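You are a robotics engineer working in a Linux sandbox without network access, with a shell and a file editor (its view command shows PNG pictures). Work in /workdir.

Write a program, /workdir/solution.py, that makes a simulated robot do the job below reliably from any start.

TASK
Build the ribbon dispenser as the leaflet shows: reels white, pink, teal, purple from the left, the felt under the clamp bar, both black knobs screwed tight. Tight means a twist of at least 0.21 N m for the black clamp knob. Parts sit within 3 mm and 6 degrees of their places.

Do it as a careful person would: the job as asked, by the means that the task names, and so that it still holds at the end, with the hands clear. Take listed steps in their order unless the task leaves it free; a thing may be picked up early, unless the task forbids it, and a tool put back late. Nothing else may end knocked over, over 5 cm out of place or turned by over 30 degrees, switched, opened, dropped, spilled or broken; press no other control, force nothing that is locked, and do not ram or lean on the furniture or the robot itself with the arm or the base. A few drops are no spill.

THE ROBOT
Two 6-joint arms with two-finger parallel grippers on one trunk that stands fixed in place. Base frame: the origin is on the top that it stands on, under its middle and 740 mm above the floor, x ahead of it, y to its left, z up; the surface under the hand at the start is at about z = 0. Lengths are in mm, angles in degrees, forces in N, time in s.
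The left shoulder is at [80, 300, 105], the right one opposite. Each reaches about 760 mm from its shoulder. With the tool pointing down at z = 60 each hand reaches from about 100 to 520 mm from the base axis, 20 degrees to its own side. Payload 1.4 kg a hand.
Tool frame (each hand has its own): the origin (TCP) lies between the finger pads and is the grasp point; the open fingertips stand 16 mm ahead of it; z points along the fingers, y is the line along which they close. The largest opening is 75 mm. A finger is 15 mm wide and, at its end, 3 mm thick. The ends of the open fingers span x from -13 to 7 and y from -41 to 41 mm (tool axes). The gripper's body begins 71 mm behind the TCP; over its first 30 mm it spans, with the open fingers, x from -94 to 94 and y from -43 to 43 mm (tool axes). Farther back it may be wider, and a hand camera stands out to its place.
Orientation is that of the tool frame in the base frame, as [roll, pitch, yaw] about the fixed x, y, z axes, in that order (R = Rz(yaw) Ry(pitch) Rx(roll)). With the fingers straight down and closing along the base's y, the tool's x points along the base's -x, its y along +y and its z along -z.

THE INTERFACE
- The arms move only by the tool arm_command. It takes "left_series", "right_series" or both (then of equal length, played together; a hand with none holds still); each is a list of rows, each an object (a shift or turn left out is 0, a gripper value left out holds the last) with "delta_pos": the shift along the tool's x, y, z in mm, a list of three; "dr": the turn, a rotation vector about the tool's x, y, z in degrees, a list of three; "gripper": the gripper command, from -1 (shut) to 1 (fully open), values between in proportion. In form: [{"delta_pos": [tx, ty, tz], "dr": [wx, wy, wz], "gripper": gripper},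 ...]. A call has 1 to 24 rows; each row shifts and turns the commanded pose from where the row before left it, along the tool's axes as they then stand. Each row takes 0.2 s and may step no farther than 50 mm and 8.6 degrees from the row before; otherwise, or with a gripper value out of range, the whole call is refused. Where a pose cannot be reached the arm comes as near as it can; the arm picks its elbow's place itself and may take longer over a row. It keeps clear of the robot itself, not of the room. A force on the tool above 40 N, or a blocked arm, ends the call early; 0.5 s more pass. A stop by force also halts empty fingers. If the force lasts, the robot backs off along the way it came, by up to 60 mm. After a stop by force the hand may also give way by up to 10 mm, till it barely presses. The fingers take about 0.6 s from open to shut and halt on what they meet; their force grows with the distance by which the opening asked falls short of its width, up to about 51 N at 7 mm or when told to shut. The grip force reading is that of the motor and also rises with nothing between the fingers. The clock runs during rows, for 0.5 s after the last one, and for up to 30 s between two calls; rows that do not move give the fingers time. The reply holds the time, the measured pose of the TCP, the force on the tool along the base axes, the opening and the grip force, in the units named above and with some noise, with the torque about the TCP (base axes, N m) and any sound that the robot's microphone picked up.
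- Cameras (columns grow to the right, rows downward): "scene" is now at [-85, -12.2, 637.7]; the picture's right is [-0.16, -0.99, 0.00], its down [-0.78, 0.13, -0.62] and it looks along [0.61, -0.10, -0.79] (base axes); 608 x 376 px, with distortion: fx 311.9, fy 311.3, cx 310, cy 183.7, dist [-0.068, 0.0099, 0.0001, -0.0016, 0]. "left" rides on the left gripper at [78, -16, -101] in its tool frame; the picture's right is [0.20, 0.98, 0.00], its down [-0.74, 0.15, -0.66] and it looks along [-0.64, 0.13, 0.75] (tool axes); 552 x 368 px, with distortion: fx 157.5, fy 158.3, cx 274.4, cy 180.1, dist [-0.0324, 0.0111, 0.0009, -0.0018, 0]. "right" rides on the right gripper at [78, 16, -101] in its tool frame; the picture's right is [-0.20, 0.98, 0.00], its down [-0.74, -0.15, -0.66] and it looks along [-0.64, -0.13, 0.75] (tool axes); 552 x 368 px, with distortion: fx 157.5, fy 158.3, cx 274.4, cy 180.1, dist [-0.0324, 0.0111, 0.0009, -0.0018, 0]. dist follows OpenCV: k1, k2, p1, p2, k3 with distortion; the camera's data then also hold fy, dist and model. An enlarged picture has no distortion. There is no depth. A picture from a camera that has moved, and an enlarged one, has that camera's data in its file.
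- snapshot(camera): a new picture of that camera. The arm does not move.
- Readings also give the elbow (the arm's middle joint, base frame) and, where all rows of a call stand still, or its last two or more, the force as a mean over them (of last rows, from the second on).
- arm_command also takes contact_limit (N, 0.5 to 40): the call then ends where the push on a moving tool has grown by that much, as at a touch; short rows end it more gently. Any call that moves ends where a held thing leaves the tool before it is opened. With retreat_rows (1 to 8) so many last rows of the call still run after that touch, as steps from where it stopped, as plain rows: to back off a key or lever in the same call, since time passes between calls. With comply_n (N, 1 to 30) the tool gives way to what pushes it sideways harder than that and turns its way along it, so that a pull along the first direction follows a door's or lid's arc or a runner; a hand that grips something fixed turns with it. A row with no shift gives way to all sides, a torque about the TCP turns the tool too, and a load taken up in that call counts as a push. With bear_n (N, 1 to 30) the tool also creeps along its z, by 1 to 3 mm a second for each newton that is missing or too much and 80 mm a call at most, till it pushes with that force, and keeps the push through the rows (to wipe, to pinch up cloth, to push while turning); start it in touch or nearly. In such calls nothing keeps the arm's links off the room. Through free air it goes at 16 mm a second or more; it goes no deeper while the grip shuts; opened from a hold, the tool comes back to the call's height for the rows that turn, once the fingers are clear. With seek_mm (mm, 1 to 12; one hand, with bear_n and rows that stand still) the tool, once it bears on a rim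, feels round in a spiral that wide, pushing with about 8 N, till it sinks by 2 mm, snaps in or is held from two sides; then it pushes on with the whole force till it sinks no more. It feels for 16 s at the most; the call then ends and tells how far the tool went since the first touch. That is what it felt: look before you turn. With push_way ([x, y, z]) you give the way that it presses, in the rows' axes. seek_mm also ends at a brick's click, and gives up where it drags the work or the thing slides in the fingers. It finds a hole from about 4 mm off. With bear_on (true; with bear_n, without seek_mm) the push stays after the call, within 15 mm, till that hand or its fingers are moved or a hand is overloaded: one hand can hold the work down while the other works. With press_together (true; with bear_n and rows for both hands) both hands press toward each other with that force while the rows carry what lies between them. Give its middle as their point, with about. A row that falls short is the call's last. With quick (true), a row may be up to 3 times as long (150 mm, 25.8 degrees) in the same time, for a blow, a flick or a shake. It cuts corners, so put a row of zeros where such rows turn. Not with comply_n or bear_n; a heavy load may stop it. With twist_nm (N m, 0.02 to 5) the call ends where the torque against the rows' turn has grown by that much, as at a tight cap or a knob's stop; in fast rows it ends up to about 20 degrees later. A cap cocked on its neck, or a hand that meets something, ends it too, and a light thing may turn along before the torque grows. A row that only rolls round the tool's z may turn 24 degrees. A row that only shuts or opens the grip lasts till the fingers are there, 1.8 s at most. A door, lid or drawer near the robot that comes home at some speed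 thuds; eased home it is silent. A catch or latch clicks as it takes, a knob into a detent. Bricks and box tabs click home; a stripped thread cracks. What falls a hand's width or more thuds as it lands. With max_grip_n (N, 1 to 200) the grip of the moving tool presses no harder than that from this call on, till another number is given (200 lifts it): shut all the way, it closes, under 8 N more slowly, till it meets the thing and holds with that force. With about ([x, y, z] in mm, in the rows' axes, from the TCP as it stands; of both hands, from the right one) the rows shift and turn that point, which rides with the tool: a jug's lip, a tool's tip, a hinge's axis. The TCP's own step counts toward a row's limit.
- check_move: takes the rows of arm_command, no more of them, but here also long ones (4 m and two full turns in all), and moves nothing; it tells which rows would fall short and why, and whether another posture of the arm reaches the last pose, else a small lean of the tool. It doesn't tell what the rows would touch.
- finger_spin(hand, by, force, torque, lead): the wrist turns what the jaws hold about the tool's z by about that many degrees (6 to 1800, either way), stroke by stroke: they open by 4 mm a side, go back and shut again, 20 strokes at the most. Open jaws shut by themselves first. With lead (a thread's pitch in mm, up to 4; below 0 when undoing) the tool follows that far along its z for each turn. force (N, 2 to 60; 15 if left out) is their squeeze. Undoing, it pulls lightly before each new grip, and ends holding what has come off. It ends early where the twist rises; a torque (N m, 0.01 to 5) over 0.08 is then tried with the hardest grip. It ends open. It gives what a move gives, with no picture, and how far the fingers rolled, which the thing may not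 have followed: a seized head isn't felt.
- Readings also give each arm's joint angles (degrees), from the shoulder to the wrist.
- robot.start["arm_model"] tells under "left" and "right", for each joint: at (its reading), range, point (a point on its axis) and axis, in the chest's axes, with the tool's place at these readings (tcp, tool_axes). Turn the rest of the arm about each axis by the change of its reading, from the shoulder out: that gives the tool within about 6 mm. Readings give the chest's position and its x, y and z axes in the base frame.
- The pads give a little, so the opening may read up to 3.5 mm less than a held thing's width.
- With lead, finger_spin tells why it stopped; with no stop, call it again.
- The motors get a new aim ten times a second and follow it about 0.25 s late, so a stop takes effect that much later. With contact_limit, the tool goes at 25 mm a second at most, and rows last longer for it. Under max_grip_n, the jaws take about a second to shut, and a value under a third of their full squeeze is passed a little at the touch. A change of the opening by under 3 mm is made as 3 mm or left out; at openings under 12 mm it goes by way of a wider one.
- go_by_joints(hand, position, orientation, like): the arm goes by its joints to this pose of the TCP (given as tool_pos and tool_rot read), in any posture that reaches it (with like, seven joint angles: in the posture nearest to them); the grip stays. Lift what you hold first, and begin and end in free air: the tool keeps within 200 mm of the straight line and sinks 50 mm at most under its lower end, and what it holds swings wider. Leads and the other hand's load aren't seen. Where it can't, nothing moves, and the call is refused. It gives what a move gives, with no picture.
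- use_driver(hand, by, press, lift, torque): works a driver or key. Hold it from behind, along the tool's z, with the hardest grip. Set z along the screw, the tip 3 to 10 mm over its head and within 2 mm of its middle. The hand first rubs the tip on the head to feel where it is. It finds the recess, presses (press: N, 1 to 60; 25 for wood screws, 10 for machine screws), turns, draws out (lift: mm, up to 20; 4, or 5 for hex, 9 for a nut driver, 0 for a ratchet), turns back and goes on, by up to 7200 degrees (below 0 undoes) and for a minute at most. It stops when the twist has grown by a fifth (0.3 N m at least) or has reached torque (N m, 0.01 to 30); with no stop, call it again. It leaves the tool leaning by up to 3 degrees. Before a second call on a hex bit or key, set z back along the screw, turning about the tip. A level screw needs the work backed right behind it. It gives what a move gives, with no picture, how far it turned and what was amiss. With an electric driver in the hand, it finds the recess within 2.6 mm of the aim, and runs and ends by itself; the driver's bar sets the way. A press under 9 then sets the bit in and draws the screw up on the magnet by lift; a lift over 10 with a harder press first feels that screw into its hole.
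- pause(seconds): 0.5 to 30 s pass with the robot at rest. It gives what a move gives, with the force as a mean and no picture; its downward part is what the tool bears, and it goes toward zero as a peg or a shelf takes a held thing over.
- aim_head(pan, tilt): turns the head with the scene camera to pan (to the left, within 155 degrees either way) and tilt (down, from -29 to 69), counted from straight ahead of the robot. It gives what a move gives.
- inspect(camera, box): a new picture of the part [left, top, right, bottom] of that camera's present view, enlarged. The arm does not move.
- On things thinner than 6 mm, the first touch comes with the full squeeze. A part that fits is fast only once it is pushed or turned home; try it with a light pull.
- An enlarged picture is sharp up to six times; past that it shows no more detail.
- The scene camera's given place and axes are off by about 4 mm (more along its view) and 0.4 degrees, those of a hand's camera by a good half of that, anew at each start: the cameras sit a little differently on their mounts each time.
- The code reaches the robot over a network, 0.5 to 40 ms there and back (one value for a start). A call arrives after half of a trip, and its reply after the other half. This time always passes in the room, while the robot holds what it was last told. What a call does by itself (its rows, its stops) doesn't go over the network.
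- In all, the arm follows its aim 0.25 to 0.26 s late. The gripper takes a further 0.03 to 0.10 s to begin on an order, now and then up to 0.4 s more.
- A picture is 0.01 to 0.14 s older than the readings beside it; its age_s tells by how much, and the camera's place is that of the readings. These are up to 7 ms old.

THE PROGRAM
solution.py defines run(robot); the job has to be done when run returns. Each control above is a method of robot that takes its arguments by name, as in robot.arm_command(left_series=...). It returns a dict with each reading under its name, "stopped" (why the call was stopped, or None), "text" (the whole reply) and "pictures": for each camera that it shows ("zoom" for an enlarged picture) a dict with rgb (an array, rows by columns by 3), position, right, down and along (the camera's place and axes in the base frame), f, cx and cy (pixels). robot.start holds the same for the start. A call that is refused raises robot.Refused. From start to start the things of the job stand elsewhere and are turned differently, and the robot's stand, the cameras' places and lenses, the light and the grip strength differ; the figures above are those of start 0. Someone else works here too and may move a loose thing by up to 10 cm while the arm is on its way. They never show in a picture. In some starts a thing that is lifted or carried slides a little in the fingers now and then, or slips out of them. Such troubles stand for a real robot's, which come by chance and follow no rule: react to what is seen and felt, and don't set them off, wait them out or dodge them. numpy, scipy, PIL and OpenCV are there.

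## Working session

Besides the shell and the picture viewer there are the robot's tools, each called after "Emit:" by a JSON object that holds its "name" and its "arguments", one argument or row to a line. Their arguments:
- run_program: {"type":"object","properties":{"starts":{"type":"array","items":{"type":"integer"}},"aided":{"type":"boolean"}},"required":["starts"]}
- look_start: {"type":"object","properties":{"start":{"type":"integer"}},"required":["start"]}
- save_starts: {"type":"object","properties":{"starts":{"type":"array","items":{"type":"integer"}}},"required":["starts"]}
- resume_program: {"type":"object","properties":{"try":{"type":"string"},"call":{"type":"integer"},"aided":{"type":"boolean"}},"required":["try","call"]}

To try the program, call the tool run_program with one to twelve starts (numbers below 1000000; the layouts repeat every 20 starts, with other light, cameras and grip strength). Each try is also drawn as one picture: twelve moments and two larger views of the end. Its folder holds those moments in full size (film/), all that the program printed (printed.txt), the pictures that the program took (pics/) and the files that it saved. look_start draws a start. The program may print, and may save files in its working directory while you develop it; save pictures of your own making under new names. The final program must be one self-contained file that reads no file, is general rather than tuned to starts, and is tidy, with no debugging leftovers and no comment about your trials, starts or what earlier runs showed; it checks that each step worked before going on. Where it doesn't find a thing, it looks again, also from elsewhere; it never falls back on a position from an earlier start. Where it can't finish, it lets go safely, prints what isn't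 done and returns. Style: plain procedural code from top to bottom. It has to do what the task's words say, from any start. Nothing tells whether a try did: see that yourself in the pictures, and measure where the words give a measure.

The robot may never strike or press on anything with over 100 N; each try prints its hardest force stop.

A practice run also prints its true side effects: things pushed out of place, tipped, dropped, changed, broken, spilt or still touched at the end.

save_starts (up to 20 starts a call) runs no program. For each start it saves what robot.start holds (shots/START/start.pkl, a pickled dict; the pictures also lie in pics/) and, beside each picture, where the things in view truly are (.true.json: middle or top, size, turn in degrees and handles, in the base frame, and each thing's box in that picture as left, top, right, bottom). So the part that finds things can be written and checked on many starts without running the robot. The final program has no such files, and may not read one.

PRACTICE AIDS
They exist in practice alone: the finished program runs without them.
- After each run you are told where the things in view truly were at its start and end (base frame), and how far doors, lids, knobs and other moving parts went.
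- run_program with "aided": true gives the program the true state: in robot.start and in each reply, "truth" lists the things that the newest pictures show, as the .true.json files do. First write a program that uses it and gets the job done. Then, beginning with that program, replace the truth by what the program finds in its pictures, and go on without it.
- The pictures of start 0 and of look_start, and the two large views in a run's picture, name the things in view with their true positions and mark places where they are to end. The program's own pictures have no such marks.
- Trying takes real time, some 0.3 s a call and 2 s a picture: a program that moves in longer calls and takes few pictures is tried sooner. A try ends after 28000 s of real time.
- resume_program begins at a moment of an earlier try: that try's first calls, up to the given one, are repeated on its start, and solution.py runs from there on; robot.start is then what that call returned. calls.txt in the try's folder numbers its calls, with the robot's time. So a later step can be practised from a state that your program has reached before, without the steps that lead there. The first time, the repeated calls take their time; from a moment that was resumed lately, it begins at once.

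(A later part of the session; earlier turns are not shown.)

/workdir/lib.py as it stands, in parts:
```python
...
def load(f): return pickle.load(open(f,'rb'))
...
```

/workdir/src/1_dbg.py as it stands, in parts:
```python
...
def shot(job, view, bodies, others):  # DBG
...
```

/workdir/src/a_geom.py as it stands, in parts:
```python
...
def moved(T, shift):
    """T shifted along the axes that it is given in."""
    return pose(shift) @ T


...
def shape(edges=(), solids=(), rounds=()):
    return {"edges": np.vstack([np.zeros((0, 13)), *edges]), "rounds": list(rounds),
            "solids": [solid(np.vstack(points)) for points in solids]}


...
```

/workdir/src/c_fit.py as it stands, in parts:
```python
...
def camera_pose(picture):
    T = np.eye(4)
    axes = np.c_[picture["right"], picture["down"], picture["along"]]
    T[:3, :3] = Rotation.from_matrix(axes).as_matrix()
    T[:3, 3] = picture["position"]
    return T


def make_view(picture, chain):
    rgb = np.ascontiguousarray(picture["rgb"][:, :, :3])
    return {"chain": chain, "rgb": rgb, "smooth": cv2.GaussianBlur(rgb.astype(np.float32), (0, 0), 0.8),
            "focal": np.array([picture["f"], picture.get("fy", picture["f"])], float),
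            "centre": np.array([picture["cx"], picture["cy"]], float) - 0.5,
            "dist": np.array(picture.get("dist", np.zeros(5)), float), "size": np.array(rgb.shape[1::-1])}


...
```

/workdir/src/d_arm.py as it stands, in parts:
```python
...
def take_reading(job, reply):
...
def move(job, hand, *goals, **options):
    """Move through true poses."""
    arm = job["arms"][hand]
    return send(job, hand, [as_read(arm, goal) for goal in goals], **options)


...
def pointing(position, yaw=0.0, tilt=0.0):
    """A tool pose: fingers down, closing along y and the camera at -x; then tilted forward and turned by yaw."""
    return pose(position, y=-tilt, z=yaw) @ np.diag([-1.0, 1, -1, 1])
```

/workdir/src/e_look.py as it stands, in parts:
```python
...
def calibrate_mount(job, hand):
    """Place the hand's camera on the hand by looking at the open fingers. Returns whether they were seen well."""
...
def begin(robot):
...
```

```bash
cd /workdir && cat src/f_handle.py src/f_route.py src/g_handle.py src/h_screw.py
```

```text
# ---------------------------------------------------------------- picking and placing

ROUGH, FINE = (6, 6, 6, 2.5, 2.5, 2.5), (2, 2, 2, 0.5, 0.5, 0.5)
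IN_HAND, SETTLED = (2, 1, 2, 1, 2, 1), (0.7, 0.3, 0.7, 0.3, 0.7, 0.3)


def least_room(arm, poses):
    joints, rooms = None, []
    for T in poses:
        joints, room = solve_joints(arm, T, joints)
        rooms.append(room)
    return min(rooms)


def come_down_on(job, hand, aim):
    """Come to aim with every joint turning as it will on the way down, so that friction and play act alike each time."""
    arm = job["arms"][hand]
    slopes = forward(arm, solve_joints(arm, aim, arm["joints"])[0])[1]
    rise = np.linalg.solve(slopes, (0, 0, 9, 0, 0, 0))
    back = np.where(np.abs(rise) < 0.25, 1, np.sign(rise)) * np.maximum(np.abs(rise), (0.9, 0.9, 0.9, 1.5, 1.5, 1.5))
    before = bridged(aim, slopes @ back)
    send(job, hand, [before, before, aim, aim])


def line_up(job, hand, name, seat, points, tolerance):
    """Bring the held part to seat (a pose in the base's frame), as seen by the hand's camera."""
    arm, frames = job["arms"][hand], job["frames"]
    aim = as_read(arm, frames["base"] @ seat @ inv(frames[name]))
    for attempt in range(8):
        come_down_on(job, hand, aim)
        view = look(job, hand, np.vstack([corners_of(job, name), carry(frames["base"], points)]))
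        fit(job, [view], ["base", name], {hand: FINE, name: SETTLED}, [(hand, ["base"])])
        miss = step_between(frames["base"] @ seat, place_of(job, name))
        log(job, 'MISS', miss)  # DBG
        if np.all(np.abs(miss) < tolerance):
            return True
        aim = bridged(aim, gap(frames[hand], frames["base"] @ seat @ inv(frames[name])))
    return False
# ---------------------------------------------------------------- keeping clear

def solids_of(frames, bodies):
    """The bodies' convex solids in the robot's frame: planes, corners and bounding box."""
    found = []
    for body in bodies:
        T = chained(frames, body["chain"])
        for planes, points in body["shape"]["solids"]:
            points = carry(T, points)
            found.append((planes @ inv(T), points, points.min(axis=0), points.max(axis=0)))
    return found


def obstacles(job, hand, without=()):
    names = [name for name, holder in job["holder"].items() if holder != hand and name not in without]
    bodies = [body_of(job, name) for name in names]
    if "base" in names:
        bodies.append(make_body("backdrop", STUDS_AND_BACKDROP, ["base"]))
    return solids_of(job["frames"], bodies)


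def clearance(job, hand, poses, others, opening=None, floor=True):
    """The least distance (counted up to 30 mm) of the hand and its load at these poses from the other solids."""
    load = [body_of(job, name) for name, holder in job["holder"].items() if holder == hand]
    bodies = fingers_of(job, hand, opening) + [make_body("", form, [hand]) for form in (PALM, CAMERAS[hand])] + load
    least = 30.0
    for T in poses:
        for planes, points, low, high in solids_of({**job["frames"], hand: T}, bodies):
            least = min(least, low[2]) if floor else least
            for other_planes, other_points, other_low, other_high in others:
                apart = max(np.max(low - other_high), np.max(other_low - high))
                if apart < least:
                    apart = max(apart, np.max((other_points @ planes[:, :3].T).min(axis=0) + planes[:, 3]),
                                np.max((points @ other_planes[:, :3].T).min(axis=0) + other_planes[:, 3]))
                    least = min(least, apart)
    return least


def least_room(arm, poses):
    """The least room that the joints have left at these poses."""
    joints, rooms = None, []
    for T in poses:
        joints, room = solve_joints(arm, T, joints)
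        rooms.append(room)
        if room < -50:
            break
    return min(rooms)


def stations(A, B, stride=25.0):
    whole = gap(A, B)
    count = int(max(np.linalg.norm(whole[:3]) / stride, np.linalg.norm(whole[3:]) / 12)) + 1
    return [bridged(A, whole * k / count) for k in range(count + 1)]


def lifted(arm, T, height, tilt):
    """T raised to height, with the fingers tilted away from the shoulder by so many degrees more."""
    outward = unit((T[:3, 3] - arm["point"][0]) * (1, 1, 0))
    return bridged(T, np.r_[0, 0, max(0, height - T[2, 3]), tilt * np.cross(outward, UP)])


def travel(job, hand, goal, opening=None):
    """Go up, across and down to goal, on the lowest way that is clear of everything."""
    arm, start, others = job["arms"][hand], job["frames"][hand], obstacles(job, hand)
    best = None
    for height in min(start[2, 3], goal[2, 3]) + np.arange(0, 150, 15):
        for tilt in (0, 12, 25):
            way = stations(lifted(arm, start, height, tilt), lifted(arm, goal, height, tilt))
            room = least_room(arm, way)
            clear = clearance(job, hand, way, others, max(opening or 0, arm["opening"]))
            merit = min(clear, 14) + 0.5 * min(room, 3) - 0.01 * height - 0.01 * tilt
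            if best is None or merit > best[0]:
                best = merit, way, clear, room
            if room >= 3:
                break
        if best[2] >= 14 and best[3] >= 3:
            break
    _, way, clear, room = best
    log(job, 'travel', hand, 'z', round(way[0][2, 3]), round(way[-1][2, 3]), 'clear', round(clear, 1), 'room', round(room, 1))  # DBG
    straight_up, over = lifted(arm, start, way[0][2, 3], 0), lifted(arm, goal, way[-1][2, 3], 0)
    first = bridged(start, gap(start, straight_up) * min(1, 25 / max(1, straight_up[2, 3] - start[2, 3])))
    if move(job, hand, first, way[0], way[0], way[-1], goal, opening=opening):
        raise Failed(f"the {hand} arm was stopped on its way")


def reach(job, hand, goal, tolerance=1.0, stride=8.0, tries=3):
    """Go straight to a goal nearby, and make up for what the arm trails."""
    arm = job["arms"][hand]
    for _ in range(tries):
        if send(job, hand, [bridged(arm["aim"], gap(job["frames"][hand], goal))], stride):
            raise Failed(f"the {hand} hand met something")
        if np.linalg.norm(gap(job["frames"][hand], goal)[:3]) < tolerance:
            break


def park(job, hand):
    travel(job, hand, pointing((200, 440 * SIDE[hand], 150), 0, 12))


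# ---------------------------------------------------------------- picking and placing

ROUGH, FINE = (6, 6, 6, 2.5, 2.5, 2.5), (2, 2, 2, 0.5, 0.5, 0.5)
LYING = (2, 2, 0.5, 0.5, 0.5, 1.0)
HALF_TURN = pose(z=180)


def tip_at(point, yaw, tilt):
    """The tool's pose with the middle of the fingertips' ends at point."""
    return pointing(point, yaw, tilt) @ pose((0, 0, -16))


def strip_handling(kind, tip, force, level):
    return {"hands": ("left", "right"), "width": 22, "force": force, "open": 42, "entry": STUD_TOP - level, "let go": 4,
            "grips": [tip_at((0, 24, tip + 0.1 * tilt), -90, tilt) for tilt in (5, 15, 25, 35)],
            "alike": [np.eye(4), HALF_TURN], "probes": [(0, -STUD_Y, 0), (0, STUD_Y, 0)], "tolerance": (0.9, 0.9)}


HANDLING = {
    "felt": strip_handling("felt", -1.0, 15, BASE_TOP),
    "bar": strip_handling("bar", 1.0, 35, BASE_TOP + THICKNESS["felt"]),
    "knob": {"hands": ("right", "left"), "width": 26, "force": 35, "open": 44, "entry": STUD_TOP - CLAMP_TOP, "let go": 7,
             "grips": [tip_at((0, 0, 3 + 0.1 * tilt), 0, tilt) for tilt in (5, 20, 35)],
             "alike": [pose(z=turn) for turn in range(0, 360, 20)], "probes": [(0, 0, 0)], "tolerance": (0.8, 0.8)},
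    "upright": {"hands": ("left", "right"), "width": 11.5, "force": 200, "open": 28, "entry": TAB, "let go": 0.8,
                "grips": [pointing((14, 0, 62), 0, tilt) for tilt in (25, 32, 40, 48)], "alike": [np.eye(4), HALF_TURN],
                "probes": [(-30, 0, 0), (30, 0, 0)], "tolerance": (0.7, 0.6)},
    "reel": {"hands": ("right", "left"), "width": 29.5, "force": 30, "open": 46, "entry": 43.4, "let go": 6,
             "grips": [tip_at((0, 0, 13), 0, tilt) for tilt in (25, 32, 40, 48)],
             "alike": [flip @ pose(y=turn) for flip in (np.eye(4), HALF_TURN) for turn in range(0, 360, 15)],
             "probes": [(-9, 0, -24), (9, 0, -24)], "tolerance": (1.5, 0.6)}}


def standing(job):
    return [name for name, holder in job["holder"].items() if holder not in SIDE]


def place_hand(job, hand):
    """Find the hand's true pose from all that its camera sees."""
    return fit(job, [look(job, hand)], standing(job), {hand: ROUGH}, [(hand, standing(job))])


def in_hand(job, name, scale=1.0):
    """How far a held part may have moved: mostly between the pads, and about the line along which they close."""
    closing = job["frames"][name][1, :3] ** 2
    return scale * np.r_[1.0 - 0.7 * closing, 0.3 + 0.9 * closing]


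def plan_grip(job, name, seat):
    """The best hand, grip, and turns of the part onto its like (where it lies, and at its seat)."""
    rule, lying, goal = HANDLING[kind_of(name)], place_of(job, name), job["frames"]["base"] @ seat
    seats = rule["alike"] if kind_of(name) == "knob" else [np.eye(4)]
    best = (-np.inf,)
    for rank, hand in enumerate(rule["hands"]):
        arm, things = job["arms"][hand], obstacles(job, hand, BOARDS + (name,))
        boards = obstacles(job, hand, [n for n in job["holder"] if n not in BOARDS])
        for order, grip in enumerate(rule["grips"]):
            cost = 1.5 * rank + 0.3 * order
            if -cost < best[0]:
                break
            rooms = [least_room(arm, [moved(goal @ turn @ grip, (0, 0, z)) for z in (0, rule["entry"] + 15)]) for turn in seats]
            facing = [(goal @ turn @ grip)[0, 0] for turn in seats]
            k = int(np.argmax(np.minimum(rooms, 8) - 0.1 * np.array(facing)))
            cost += 0.6 * max(0, 8 - rooms[k])
            for turn in rule["alike"]:
                T = lying @ turn @ grip
                away = np.linalg.norm(gap(T, goal @ seats[k] @ grip)[3:])
                merit = -cost - 0.005 * away
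                if T[2, 2] > -0.5 or merit < best[0]:
                    continue
                merit -= 0.6 * max(0, 6 - least_room(arm, [T, moved(T, (0, 0, 45))]))
                if merit > best[0]:
                    merit -= max(0, 8 - clearance(job, hand, [T, moved(T, (0, 0, 25))], things, rule["open"], False))
                    merit -= 2 * max(0, 1 - clearance(job, hand, [T], boards, rule["open"], kind_of(name) != "felt"))
                if merit > best[0]:
                    best = merit, hand, grip, turn, seats[k]
    log(job, 'PLAN', name, round(best[0], 1), *([best[1], 'tilt', round(180 - lean(best[2])), 'pick', step_between(pointing((0, 0, 0)), lying @ best[3] @ best[2])[3:], 'seat', round(heading(best[4]))] if len(best) > 1 else []))  # DBG
    if best[0] < -15:
        raise Failed(f"no way to take hold of {name}")
    return best[1:]


def clear_way(job, hand):
    """Send the other hand aside."""
    other = "left" if hand == "right" else "right"
    if SIDE[other] * job["frames"][other][1, 3] < 400:
        park(job, other)


def see_lying(job, hand, name):
    met = fit(job, [look(job, hand, corners_of(job, name), 15)], standing(job), {hand: FINE, name: LYING}, [(name, [name])])
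    if met[name] < 0.5:
        raise Failed(f"{name} is not where it was")


def see_held(job, hand, name):
    width = job["arms"][hand]["opening"]
    if abs(width - HANDLING[kind_of(name)]["width"]) > 4:
        raise Failed(f"{name} is not in the hand")
    met = fit(job, [look(job, hand, corners_of(job, name))], [name], {name: in_hand(job, name, 2.5)}, [(name, [name])])
    if met[name] < 0.45:
        raise Failed(f"{name} has slipped")


def take(job, hand, name, grip):
    rule, frames = HANDLING[kind_of(name)], job["frames"]
    clear_way(job, hand)
    travel(job, hand, moved(place_of(job, name) @ grip, (0, 0, 45)), rule["open"])
    place_hand(job, hand)
    for height in (22, 0):
        see_lying(job, hand, name)
        reach(job, hand, moved(place_of(job, name) @ grip, (0, 0, height)), 1.2, tries=2 if height else 3)
    see_lying(job, hand, name)
    if np.linalg.norm(gap(frames[hand], place_of(job, name) @ grip)[:3]) > 1.8:
        reach(job, hand, place_of(job, name) @ grip)
    log(job, 'GRIP', name, step_between(place_of(job, name) @ grip, frames[hand]))  # DBG
    set_grip(job, hand, 0, rule["force"])
    hand_over(job, name, hand)
    reach(job, hand, moved(frames[hand], (0, 0, 30)), tries=1)
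    see_held(job, hand, name)
    log(job, 'HELD', name, step_between(inv(grip), frames[name]))  # DBG


def watch(job, hand, name, seat):
    """Find the held part and the base in the same picture. A strip's far end is seen by the head."""
    goal, built = job["frames"]["base"] @ seat, ["base"] + [n for n in job["holder"] if job["holder"][n] == "base"]
    if name in THICKNESS:
        views = [look(job, hand, carry(goal, np.vstack(prism(rectangle(65, 60, 40, 60), 0, 40, 2)))),
                 look(job, "scene", carry(goal, np.vstack(prism(rectangle(22, 45, 8, -75), 0, 40, 2))))]
    else:
        x, y = seat[:2, 3]
        around = np.vstack(prism(rectangle(58, 50, 5, np.clip(y, -80, 80)), BASE_TOP, BASE_TOP + 1, 2))
        views = [look(job, hand, np.vstack([corners_of(job, name), carry(job["frames"]["base"], around)]))]
    met = fit(job, views, built + [name], {hand: FINE, name: in_hand(job, name)}, [(hand, built), (name, [name])])
    if met[name] < 0.5:
        see_held(job, hand, name)
    if met["base"] < 0.5:
        raise Failed("the base is not where it was")


def ease_in(job, hand, name, seat):
    """Line the held part up above the entry and lower it, sliding it on whatever it rests on till it goes down."""
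    arm, frames, rule = job["arms"][hand], job["frames"], HANDLING[kind_of(name)]
    entry, push, wanted, stuck = rule["entry"], 0.0, None, 0
    for _ in range(30):
        watch(job, hand, name, seat)
        miss = carry(inv(frames["base"] @ seat) @ place_of(job, name), rule["probes"]) - rule["probes"]
        height, aside = miss[:, 2].mean(), np.max(np.abs(miss[:, :2]) / rule["tolerance"])
        log(job, 'MISS', step_between(frames["base"] @ seat, place_of(job, name)), round(height - entry, 1), round(aside, 1), round(push, 1))  # DBG
        inside = miss[:, 2].max() < entry - 3 and aside < 5
        if inside and (height < rule["let go"] or stuck > 5):
            return
        wiggle = np.eye(4)
        if miss[:, 2].min() > entry + 1:
            push, wanted = 0.0, entry + (6 if height > entry + 9 else -3 if aside < 1 else 3.5)
        else:
            push = max(0, push + height - wanted) if wanted is not None else 0.0
            wanted = max(height - np.clip(10 - push, 0, 8 if inside else 5), rule["let go"] - 3)
            stuck = stuck + 1 if push > 7 else 0
            if stuck > 2:
                wiggle = pose(0.5 * np.array([np.cos(2.4 * stuck), np.sin(2.4 * stuck), 0]))
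        step = gap(frames[hand], moved(frames["base"] @ seat @ wiggle, (0, 0, wanted)) @ inv(frames[name]))
        send(job, hand, [bridged(arm["aim"], step)], 3)
    raise Failed(f"{name} does not go in")


def see_seated(job, hand, name, seat):
    """How far the part is from its seat: mm sideways, mm too high, and degrees of tilt."""
    frames, built = job["frames"], ["base"] + [n for n in job["holder"] if job["holder"][n] == "base"]
    near = carry(frames["base"] @ seat, [(-30, -30, -10), (30, 30, 30), (-30, 30, -10), (30, -30, 30)])
    view = look(job, hand, np.vstack([corners_of(job, name), near]), 20)
    met = fit(job, [view], built, {hand: FINE, name: (1, 1, 2.5, 0.7, 0.7, 0.7)}, [(hand, ["base"]), (name, [name])])
    miss = step_between(seat, frames[name])
    log(job, 'FINAL', name, miss, round(met[name], 2))  # DBG
    if met[name] < 0.5:
        raise Failed(f"{name} is not in its place")
    return np.linalg.norm(miss[:2]), miss[2], np.linalg.norm(miss[3:5])


def put_in(job, hand, name, seat, above):
    """Carry the held part to its seat, and let it go there. It is to come to rest so many mm above the seat."""
    rule, frames = HANDLING[kind_of(name)], job["frames"]
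    travel(job, hand, moved(frames["base"] @ seat, (0, 0, rule["entry"] + 14)) @ inv(frames[name]))
    see_held(job, hand, name)
    place_hand(job, hand)
    ease_in(job, hand, name, seat)
    set_grip(job, hand, rule["width"] + 9)
    frames[name], job["holder"][name] = moved(seat, (0, 0, above)), "base"
    reach(job, hand, moved(frames[hand], (0, 0, 42 if kind_of(name) == "upright" else 30)), tries=1)
    aside, high, tilt = see_seated(job, hand, name, seat)
    if aside > 2 or high > above + 1.8 or tilt > 4:
        raise Failed(f"{name} is not down in its place")


def mount(job, name, seat, above=0.0):
    hand, grip, turn, seat_turn = plan_grip(job, name, seat)
    job["frames"][name] = job["frames"][name] @ turn
    take(job, hand, name, grip)
    put_in(job, hand, name, seat @ seat_turn, above)
    checkpoint(job, name.replace(' ', ''))  # DBG


# ---------------------------------------------------------------- screwing the knobs down

TIGHT_READING = 0.55    # N m as read: about 0.1 of it is the wrist's friction, the rest is twice the least twist asked


def plan_strokes(job, name):
    """The hand that can turn the knob farthest in one stroke, the yaw at which a stroke begins, and its angle."""
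    centre, best = place_of(job, name)[:3, 3], (0,)
    for hand, arm in job["arms"].items():
        things, free = obstacles(job, hand, [n for n in job["holder"] if n in (name, "felt", "bar")]), 0
        for yaw in range(-210, 211, 15):
            poses = [pointing(centre + (0, 0, z), yaw) for z in (21, 60)]
            outward = centre - arm["point"][0]
            fine = (abs(yaw - np.degrees(np.arctan2(outward[1], outward[0]))) < 130 and least_room(arm, poses) > 5
                    and clearance(job, hand, poses[:1], things, 40, False) > 8)
            free = free + 1 if fine else 0
            angle = min(180, (free - 1) // 2 * 30)
            merit = angle - 0.05 * np.linalg.norm(outward) + 0.01 * free
            if angle >= 60 and merit > best[0]:
                best = merit, hand, yaw - ((free - 1) * 15 - angle) / 2, angle
    log(job, 'STROKES', name, best)  # DBG
    if not best[0]:
        raise Failed(f"no hand can turn {name}")
    return best[1:]


def roll(job, hand, angle, pace, **options):
    """Turn the tool about its z. Returns the twist that it then exerts, and whether the torque stopped it."""
    arm, count = job["arms"][hand], int(np.ceil(abs(angle) / pace))
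    reply = take_reading(job, job["robot"].arm_command(**{hand + "_series": [{"dr": [0, 0, angle / count]}] * count}, **options))
    arm["aim"] = arm["read"] if reply["stopped"] or "out of reach" in reply["text"] else arm["aim"] @ pose(z=angle)
    log(job, 'roll', round(angle), reply[hand + "_moment"], reply[hand + "_contact_force"], arm["opening"], (reply["stopped"] or '')[:60])  # DBG
    return reply[hand + "_moment"][2], bool(reply["stopped"])


def screw_down(job, name, seat):
    """Turn the knob down stroke by stroke, till it is on the bar and bears the twist."""
    frames = job["frames"]
    hand, first, angle = plan_strokes(job, name)

    def above_knob(height):
        return pointing(carry(frames["base"] @ seat, (0, 0, frames[name][2, 3] - seat[2, 3] + height)), first)

    def turned():
        return (first - heading(frames[hand] @ pointing((0, 0, 0))) + 60) % 360 - 60

    clear_way(job, hand)
    travel(job, hand, above_knob(50), 42)
    place_hand(job, hand)
    reach(job, hand, above_knob(35), tries=1)
    for _ in range(int(3600 / angle)):
        aside, high, tilt = see_seated(job, hand, name, seat @ pose(z=heading(frames[name]) - heading(seat)))
        if aside > 2.5 or high > 9:
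            raise Failed(f"{name} is not on its stud")
        reach(job, hand, above_knob(20.5), 1.3)
        if set_grip(job, hand, 0, 200 if high < 1.2 else 30) < 20:
            raise Failed(f"the fingers missed {name}")
        if high > 4:
            send(job, hand, [moved(job["arms"][hand]["aim"], (0, 0, -3))])
        twist, held = roll(job, hand, angle, 12, twist_nm=0.2)
        firm = 0
        while held and firm < 2 and turned() < angle + 6:
            twist = roll(job, hand, 3, 3)[0]
            firm = firm + 1 if twist > TIGHT_READING else 0
            held = twist > 0.1 or high < 1.2
        set_grip(job, hand, 42)
        if firm == 2:
            reach(job, hand, moved(frames[hand], (0, 0, 30)), tries=1)
            if see_seated(job, hand, name, seat @ pose(z=heading(frames[name]) - heading(seat)))[1] > 1:
                raise Failed(f"{name} is jammed above the bar")
            log(job, 'TIGHT', name, twist)  # DBG
            checkpoint(job, name.replace(' ', '') + 'tight')  # DBG
            return
        roll(job, hand, -turned(), 16)
    raise Failed(f"{name} does not get tight")
```

```bash
cd /workdir && cat lib.py exp.py solution.py show.sh mont.py; ls runs; cat shots/0/pics/000_scene.true.json | head -c 3000
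```

```text
import glob,pickle,os,json,time
_src=''.join(open(f).read() for f in sorted(glob.glob('/workdir/src/*.py')))
exec(compile(_src,'all.py','exec'))
np.set_printoptions(precision=2,suppress=True,linewidth=200)
def overlay(frames,view,bodies,scenery=None,scale=2,gamma=0.8):
    im=(255*(view['rgb'][:,:,::-1]/255.)**gamma).astype(np.uint8); im=cv2.resize(im,None,fx=scale,fy=scale,interpolation=cv2.INTER_CUBIC)
    for b in bodies:
        px,n,w,_=visible_edges(frames,view,b,bodies if scenery is None else scenery)
        if not len(px): continue
        m,c=match_edges(view,px,n,2)
        for p,mm,cc in zip(px,m,c):
            q=tuple(int(v) for v in np.round(((p+0.5)*scale-0.5)*16))
            cv2.circle(im,q,12,(0,255,0) if abs(mm)<1.3 and cc>0.15 else (0,0,255),-1,cv2.LINE_AA,4)
    return im
def load(f): return pickle.load(open(f,'rb'))
def readpose(r,h): return pose(r[h+'_tool_pos'],*r[h+'_tool_rot'])
def loadshot(f):
    d=load(f); v=d['view']; v['rgb']=cv2.imdecode(d['png'],1); v['smooth']=cv2.GaussianBlur(v['rgb'].astype(np.float32),(0,0),0.8)
    job={'frames':d['frames'],'holder':d['holder'],'arms':d['arms'],'reply':{'t':0}}
    return job,v
import sys; sys.path.insert(0,'/workdir')
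from lib import *
def aided(job):
    T=job['robot'].snapshot(camera='scene')['truth']; F=job['frames']; H=job['holder']
    def put(n,c,z,yaw): F[n]=pose((c[0],c[1],z),z=yaw); H[n]=None
    k=u=0
    for t in T:
        n,c=t['name'],t['centre']
        if 'upright' in n and 'board' not in n: put(f'upright {u}',c,8,t['yaw']+90); u+=1
        if 'felt' in n: put('felt',c,16,t['yaw']+90)
        if 'bar' in n: put('bar',c,16,t['yaw']+90)
        if 'knob' in n: put(f'knob {k}',c,t['foot_top_z'][0],0); k+=1
        if n.endswith('reel'): put(n.split()[0],c,34,t['yaw'])
        if n=='board of uprights': put('rack',c,0,t['yaw']+90)
        if n=='board of reels': put('tray',c,0,t['yaw']+90)
        if n=='dispenser base': put('base',c,0,t['yaw']+90)
    log(job,'AIDED',{n:F[n][:3,3].round().tolist() for n in H})
def truth(job,word,cam='scene'):
    r=job['robot'].snapshot(camera=cam)
    return [(t['name'][:12],np.round(t['centre'],1).tolist(),t.get('yaw'),t.get('foot_top_z')) for t in r['truth'] if word in t['name']]
def extra(r): return ' | '.join(l for l in r['text'].split('\n') if not l.startswith(('left_','right_','chest','head','t:','truth')))[:500]
import sys; sys.path.insert(0,'/workdir')
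from exp import *
def run(robot):
    job=begin(robot); F=job['frames']
    for h,s in SIDE.items():
        p=F[h][:3,3]
        move(job,h,moved(F[h],(-20,0,145-p[2])),pointing((200,s*440,150),0,12))
        calibrate_mount(job,h)
    aided(job)
    v=look(job,'scene',corners_of(job,'base'))
    fit(job,[v],['base'],{'scene':[4,4,4,.4,.4,.4]},[('scene',['base'])])
    try:
        mount(job,'felt',pose((STUD_X,0,BASE_TOP)))
        mount(job,'bar',pose((STUD_X,0,BASE_TOP+5)))
        for k,y in enumerate((STUD_Y,-STUD_Y)):
            seat=pose((STUD_X,y,CLAMP_TOP))
            mount(job,f'knob {k}',seat,5.7); screw_down(job,f'knob {k}',seat)
        for k in (4,3,2,1,0): mount(job,f'upright {k}',pose((SLOT_X,(2-k)*SLOT_PITCH,BASE_TOP-TAB)))
        for k,n in enumerate(REEL_ORDER): mount(job,n,pose((SLOT_X,(1.5-k)*SLOT_PITCH,BASE_TOP-TAB+AXLE_HEIGHT)))
        for h in SIDE: park(job,h)
    except Failed as e:
        log(job,'FAILED',e); print('FAILED',e)
        for c in ('scene','left','right'): shot(job,look(job,c),[],[])
#!/bin/bash
# usage: show.sh pattern [dir]
d=${2:-$(ls -d /workdir/runs/* | tail -1)}; echo $d; grep -E "$1" $d/log.txt | cut -c1-${W:-150}
import sys,cv2,numpy as np
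def mont(files,out,cols=2,scale=1.0,label=True):
    ims=[cv2.imread(f) if isinstance(f,str) else f for f in files]
    h=max(i.shape[0] for i in ims); w=max(i.shape[1] for i in ims)
    o=[]
    for f,i in zip(files,ims):
        c=np.zeros((h,w,3),np.uint8); c[:i.shape[0],:i.shape[1]]=i
        if scale!=1: c=cv2.resize(c,None,fx=scale,fy=scale,interpolation=cv2.INTER_CUBIC if scale>1 else cv2.INTER_AREA)
        if label and isinstance(f,str): cv2.putText(c,f.split('/')[-1][:-4],(3,14),0,0.5,(0,255,255),1)
        o.append(c)
    while len(o)%cols: o.append(o[0]*0)
    cv2.imwrite(out,np.vstack([np.hstack(o[k:k+cols]) for k in range(0,len(o),cols)]))
if __name__=='__main__':
    mont(sys.argv[4:],sys.argv[1],int(sys.argv[2]),float(sys.argv[3]))
002_start1
003_start0
004_start0
005_start0
006_start0
007_start0
007_start1
008_start0
009_start0
010_start0
011_start0
012_start0
013_start0
014_start0
015_start0
016_start0
017_start0
018_start0
019_start0
020_start0
{"time_s": 0.0, "things": [{"name": "wooden upright", "centre": [385.0, 336.0, 47.0], "size": [12.0, 80.0, 78.0], "yaw": -90.0, "tilt": 0, "foot_top_z": [8.0, 86.0], "box": [118, 186, 140, 224]}, {"name": "wooden upright", "centre": [385.0, 290.0, 47.0], "size": [12.0, 80.0, 78.0], "yaw": -90.0, "tilt": 0, "foot_top_z": [8.0, 86.0], "box": [139, 184, 158, 221]}, {"name": "wooden upright", "centre": [386.0, 244.0, 47.0], "size": [12.0, 80.0, 78.0], "yaw": -90.0, "tilt": 0, "foot_top_z": [8.0, 86.0], "box": [159, 181, 177, 219]}, {"name": "wooden upright", "centre": [386.0, 198.0, 47.0], "size": [12.0, 80.0, 78.0], "yaw": -90.0, "tilt": 0, "foot_top_z": [8.0, 86.0], "box": [180, 178, 196, 216]}, {"name": "wooden upright", "centre": [386.0, 152.0, 47.0], "size": [12.0, 80.0, 78.0], "yaw": -90.0, "tilt": 0, "foot_top_z":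 [8.0, 86.0], "box": [201, 176, 214, 214]}, {"name": "white lace reel", "centre": [383.0, -320.0, 34.0], "size": [52.0, 52.0, 41.0], "yaw": 2.0, "tilt": 90, "foot_top_z": [8.0, 60.0], "box": [388, 162, 408, 184]}, {"name": "pink ribbon reel", "centre": [287.0, -414.0, 34.0], "size": [52.0, 52.0, 41.0], "yaw": 2.0, "tilt": 90, "foot_top_z": [8.0, 60.0], "box": [437, 188, 443, 207]}, {"name": "teal ribbon reel", "centre": [387.0, -410.0, 34.0], "size": [52.0, 52.0, 41.0], "yaw": 2.0, "tilt": 90, "foot_top_z": [8.0, 60.0], "box": [420, 156, 441, 178]}, {"name": "purple ribbon reel", "centre": [283.0, -324.0, 34.0], "size": [52.0, 52.0, 41.0], "yaw": 2.0, "tilt": 90, "foot_top_z": [8.0, 60.0], "box": [403, 193, 425, 216]}, {"name": "green felt strip", "centre": [241.0, 244.0, 19.0], "size": [236.0, 22.0, 5.0], "yaw": -90.0, "tilt": 0, "foot_top_z": [16.0, 21.0], "box": [110, 246, 222, 275]}, {"name": "silver clamp bar", "centre": [296.0, 244.0, 20.0], "size": [236.0, 22.0, 8.0], "yaw": -90.0, "tilt": 0, "foot_top_z": [16.0, 24.0], "box": [114, 225, 222, 251]}, {"name": "black clamp knob", "centre": [314.0, -262.0, 15.0], "size": [28.0, 28.0, 13.0], "yaw": -170.0, "tilt": 0, "foot_top_z": [8.0, 21.0], "box": [378, 196, 389, 209]}, {"name": "black clamp knob", "centre": [408.0, -225.0, 15.0], "size": [28.0, 28.0, 13.0], "yaw": -130.0, "tilt": 0, "foot_top_z": [8.0, 21.0], "box": [353, 169, 364, 180]}, {"name": "board of uprights", "centre": [331.0, 244.0, 8.0], "size": [270.0, 230.0, 16.0], "yaw": -90.0, "tilt": 0, "foot_top_z": [0.0, 16.0], "box": [103, 182, 231, 285]}, {"name": "board of reels", "centre": [334.0, -342.0, 7.0], "size": [250.0, 200.0, 14.0], "yaw": -88.0, "tilt": 0, "foot_top_z": [0.0, 15.0], "box": [352, 157, 443, 237]}, {"name": "small pink lace top", "centre":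 [602.0, 277.0, 31.0], "corners": [[535.0, 225.0, 8.0], [678.0, 185.0, 2.0], [655.0, 329.0, 28.0], [525.0, 353.0, 36.0]], "top_z": 112.0, "own_corners": [[618.0, 350.0, 10.0], [666.0, 185.0, 2.0], [597.0, 252.0, 1.0], [583.0, 273.0, 1.0]], "lies_open": 0.15, "neck": [662.0, 247.0, 2.0], "box": [132, 113, 200, 164]}]}
```

View /workdir/start0/pics/000_scene.png

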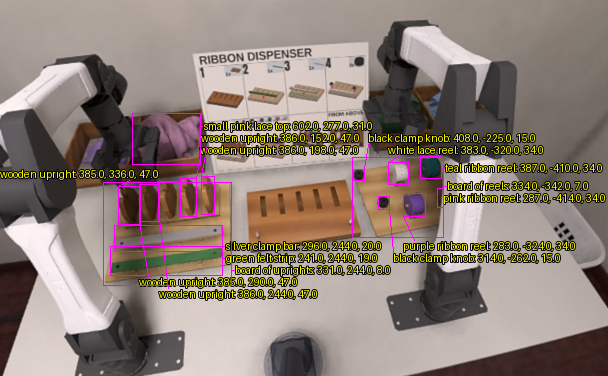

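```bash
cd /workdir && rm src/f_handle.py && ls runs/020_start0/pics | head -20; cat runs/020_start0/calls.txt | head -20; python3 - <<'E'
import pickle,numpy as np
for s in range(20):
    d=pickle.load(open(f'/workdir/shots/{s}/start.pkl','rb'))
    print(s,d['head pan, tilt'],np.round(d['pictures']['scene']['position']),round(d['pictures']['scene']['f']),d['left_tool_pos'],d['right_tool_pos'])
E
```

```text
000_left.json
000_left.png
000_right.json
000_right.png
000_scene.json
000_scene.png
002_zoom.json
002_zoom.png
005_zoom.json
005_zoom.png
006_scene.json
006_scene.png
1 2.6 s arm_command
2 2.6 s inspect
3 5.3 s arm_command
4 5.4 s inspect
5 5.6 s snapshot
0 [-9.2, 51.9] [-85. -12. 638.] 312 [397.4, 296.3, 109.8] [398.0, -296.3, 117.3]
1 [-0.9, 52.6] [-85.  -1. 637.] 304 [396.1, 296.6, 109.4] [397.9, -296.5, 117.1]
2 [-4.5, 60.7] [-94.  -5. 627.] 336 [398.0, 296.4, 116.1] [397.4, -296.5, 118.6]
3 [-14.0, 51.5] [-86. -18. 638.] 315 [397.6, 297.0, 110.1] [396.7, -297.0, 118.9]
4 [-12.2, 60.7] [-95. -14. 627.] 343 [397.8, 297.0, 110.8] [397.1, -296.9, 119.7]
5 [-4.6, 59.4] [-92.  -6. 628.] 321 [398.0, 296.5, 109.5] [397.2, -296.8, 118.8]
6 [-3.0, 58.5] [-91.  -4. 629.] 346 [398.7, 297.0, 116.4] [396.5, -297.0, 119.3]
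7 [4.1, 46.7] [-80.   6. 645.] 280 [396.9, 296.8, 109.4] [397.7, -296.5, 117.6]
8 [-13.9, 64.4] [-100.  -15.  622.] 270 [397.2, 296.8, 110.1] [397.3, -296.8, 118.2]
9 [-17.7, 52.2] [-88. -23. 637.] 295 [397.6, 296.9, 110.4] [396.9, -297.3, 118.7]
10 [-6.7, 48.2] [-81.  -9. 643.] 319 [397.2, 296.6, 124.5] [206.1, -521.0, 122.3]
11 [-3.1, 55.1] [-87.  -4. 634.] 334 [397.6, 296.6, 124.6] [397.9, -297.3, 127.6]
12 [-0.7, 51.3] [-83.  -1. 638.] 261 [396.9, 296.4, 109.6] [398.0, -297.0, 117.3]
13 [-9.8, 50.5] [-84. -13. 640.] 342 [396.4, 296.9, 109.9] [397.3, -296.7, 118.1]
14 [-4.1, 54.1] [-86.  -5. 635.] 317 [397.5, 296.7, 110.3] [396.9, -296.8, 118.7]
15 [-12.2, 66.6] [-102.  -12.  620.] 289 [396.2, 296.4, 110.4] [396.8, -296.6, 118.8]
16 [-3.0, 57.2] [-90.  -4. 631.] 306 [396.2, 296.4, 114.3] [397.1, -297.2, 118.2]
17 [8.5, 59.2] [-92.  10. 628.] 336 [398.1, 296.9, 109.0] [397.3, -296.7, 118.2]
18 [7.5, 54.7] [-88.  10. 634.] 275 [394.6, 297.1, 113.4] [394.4, -296.9, 121.4]
19 [-6.5, 53.5] [-86.  -8. 636.] 293 [397.1, 296.6, 127.8] [396.5, -296.9, 123.8]
```

View /workdir/runs/020_start0/pics/006_scene.png

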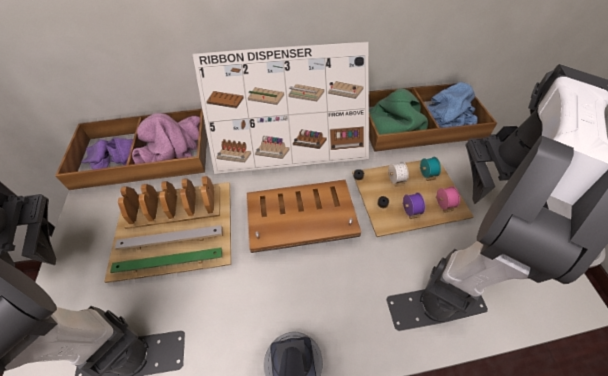

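```bash
cd /workdir && cat runs/020_start0/pics/002_zoom.json; echo; python3 - <<'E'
import glob,cv2,json
for f in sorted(glob.glob('/workdir/runs/019_start0/pics/*zoom.png'))[:14]:
    j=json.load(open(f[:-4]+'.json')); print(cv2.imread(f).shape, round(j['f']), round(j['cx']), round(j['cy']))
E
```

```text
{"position": [103.1, 424.0, 232.8], "right": [-0.2031, 0.9783, -0.0401], "down": [0.5837, 0.1538, 0.7974], "along": [0.7862, 0.1385, -0.6022], "f": 418.4, "cx": 296.6, "cy": 177.1, "age_s": 0.017}
(372, 552, 3) 418 297 177
(372, 552, 3) 416 260 176
(378, 608, 3) 1460 327 41
(372, 552, 3) 265 235 310
(372, 552, 3) 248 238 290
(372, 552, 3) 234 228 273
(372, 552, 3) 239 234 279
(372, 552, 3) 239 234 279
(372, 552, 3) 280 110 328
(378, 608, 3) 1696 152 0
(372, 552, 3) 268 89 314
(378, 608, 3) 1696 152 0
(372, 552, 3) 264 79 308
(378, 608, 3) 1696 152 0
```

```bash
cd /workdir && cat > src/i_find.py <<'E'
# ---------------------------------------------------------------- finding the things

def survey(job):
    """One sharp view of the table from the head, joined from enlarged pictures."""
    width, height = job["whole"]["scene"]["size"]
    focal, centre = 2.8 * job["whole"]["scene"]["focal"][0], np.array([1.4 * width, 0.55 * height])
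    canvas = np.zeros((int(1.9 * height), int(2.8 * width), 3), np.uint8)
    for top in (0.29, 0.64):
        for left in (0.0, 0.32, 0.64):
            box = [int(left * width), int(top * height), int((left + 0.36) * width), int((top + 0.36) * height)]
            tile = make_view(job["robot"].inspect(camera="scene", box=box)["pictures"]["zoom"], ["scene"])
            scale = focal / tile["focal"][0]
            warp = np.c_[scale * np.eye(2), centre - scale * tile["centre"]]
            cv2.warpAffine(tile["rgb"], warp, canvas.shape[1::-1], canvas, cv2.INTER_CUBIC, cv2.BORDER_TRANSPARENT)
    return make_view({"rgb": canvas, "f": focal, "cx": centre[0] + 0.5, "cy": centre[1] + 0.5}, ["scene"])


def face_table(job):
    """Turn the head to the middle of the table."""
    take_reading(job, job["robot"].aim_head(pan=0, tilt=52))
    picture = job["robot"].snapshot(camera="scene")["pictures"]["scene"]
    job["frames"]["scene"], job["whole"]["scene"] = camera_pose(picture), make_view(picture, ["scene"])


E
cat > solution.py <<'E'
import sys; sys.path.insert(0,'/workdir')
from exp import *
def run(robot):
    job=begin(robot); F=job['frames']
    for h,s in SIDE.items():
        p=F[h][:3,3]
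        move(job,h,moved(F[h],(-20,0,145-p[2])),pointing((200,s*440,150),0,12))
        calibrate_mount(job,h)
    face_table(job)
    shot(job,survey(job),[],[])
    shot(job,job['whole']['scene'],[],[])
E
```

```text
(no output)
```

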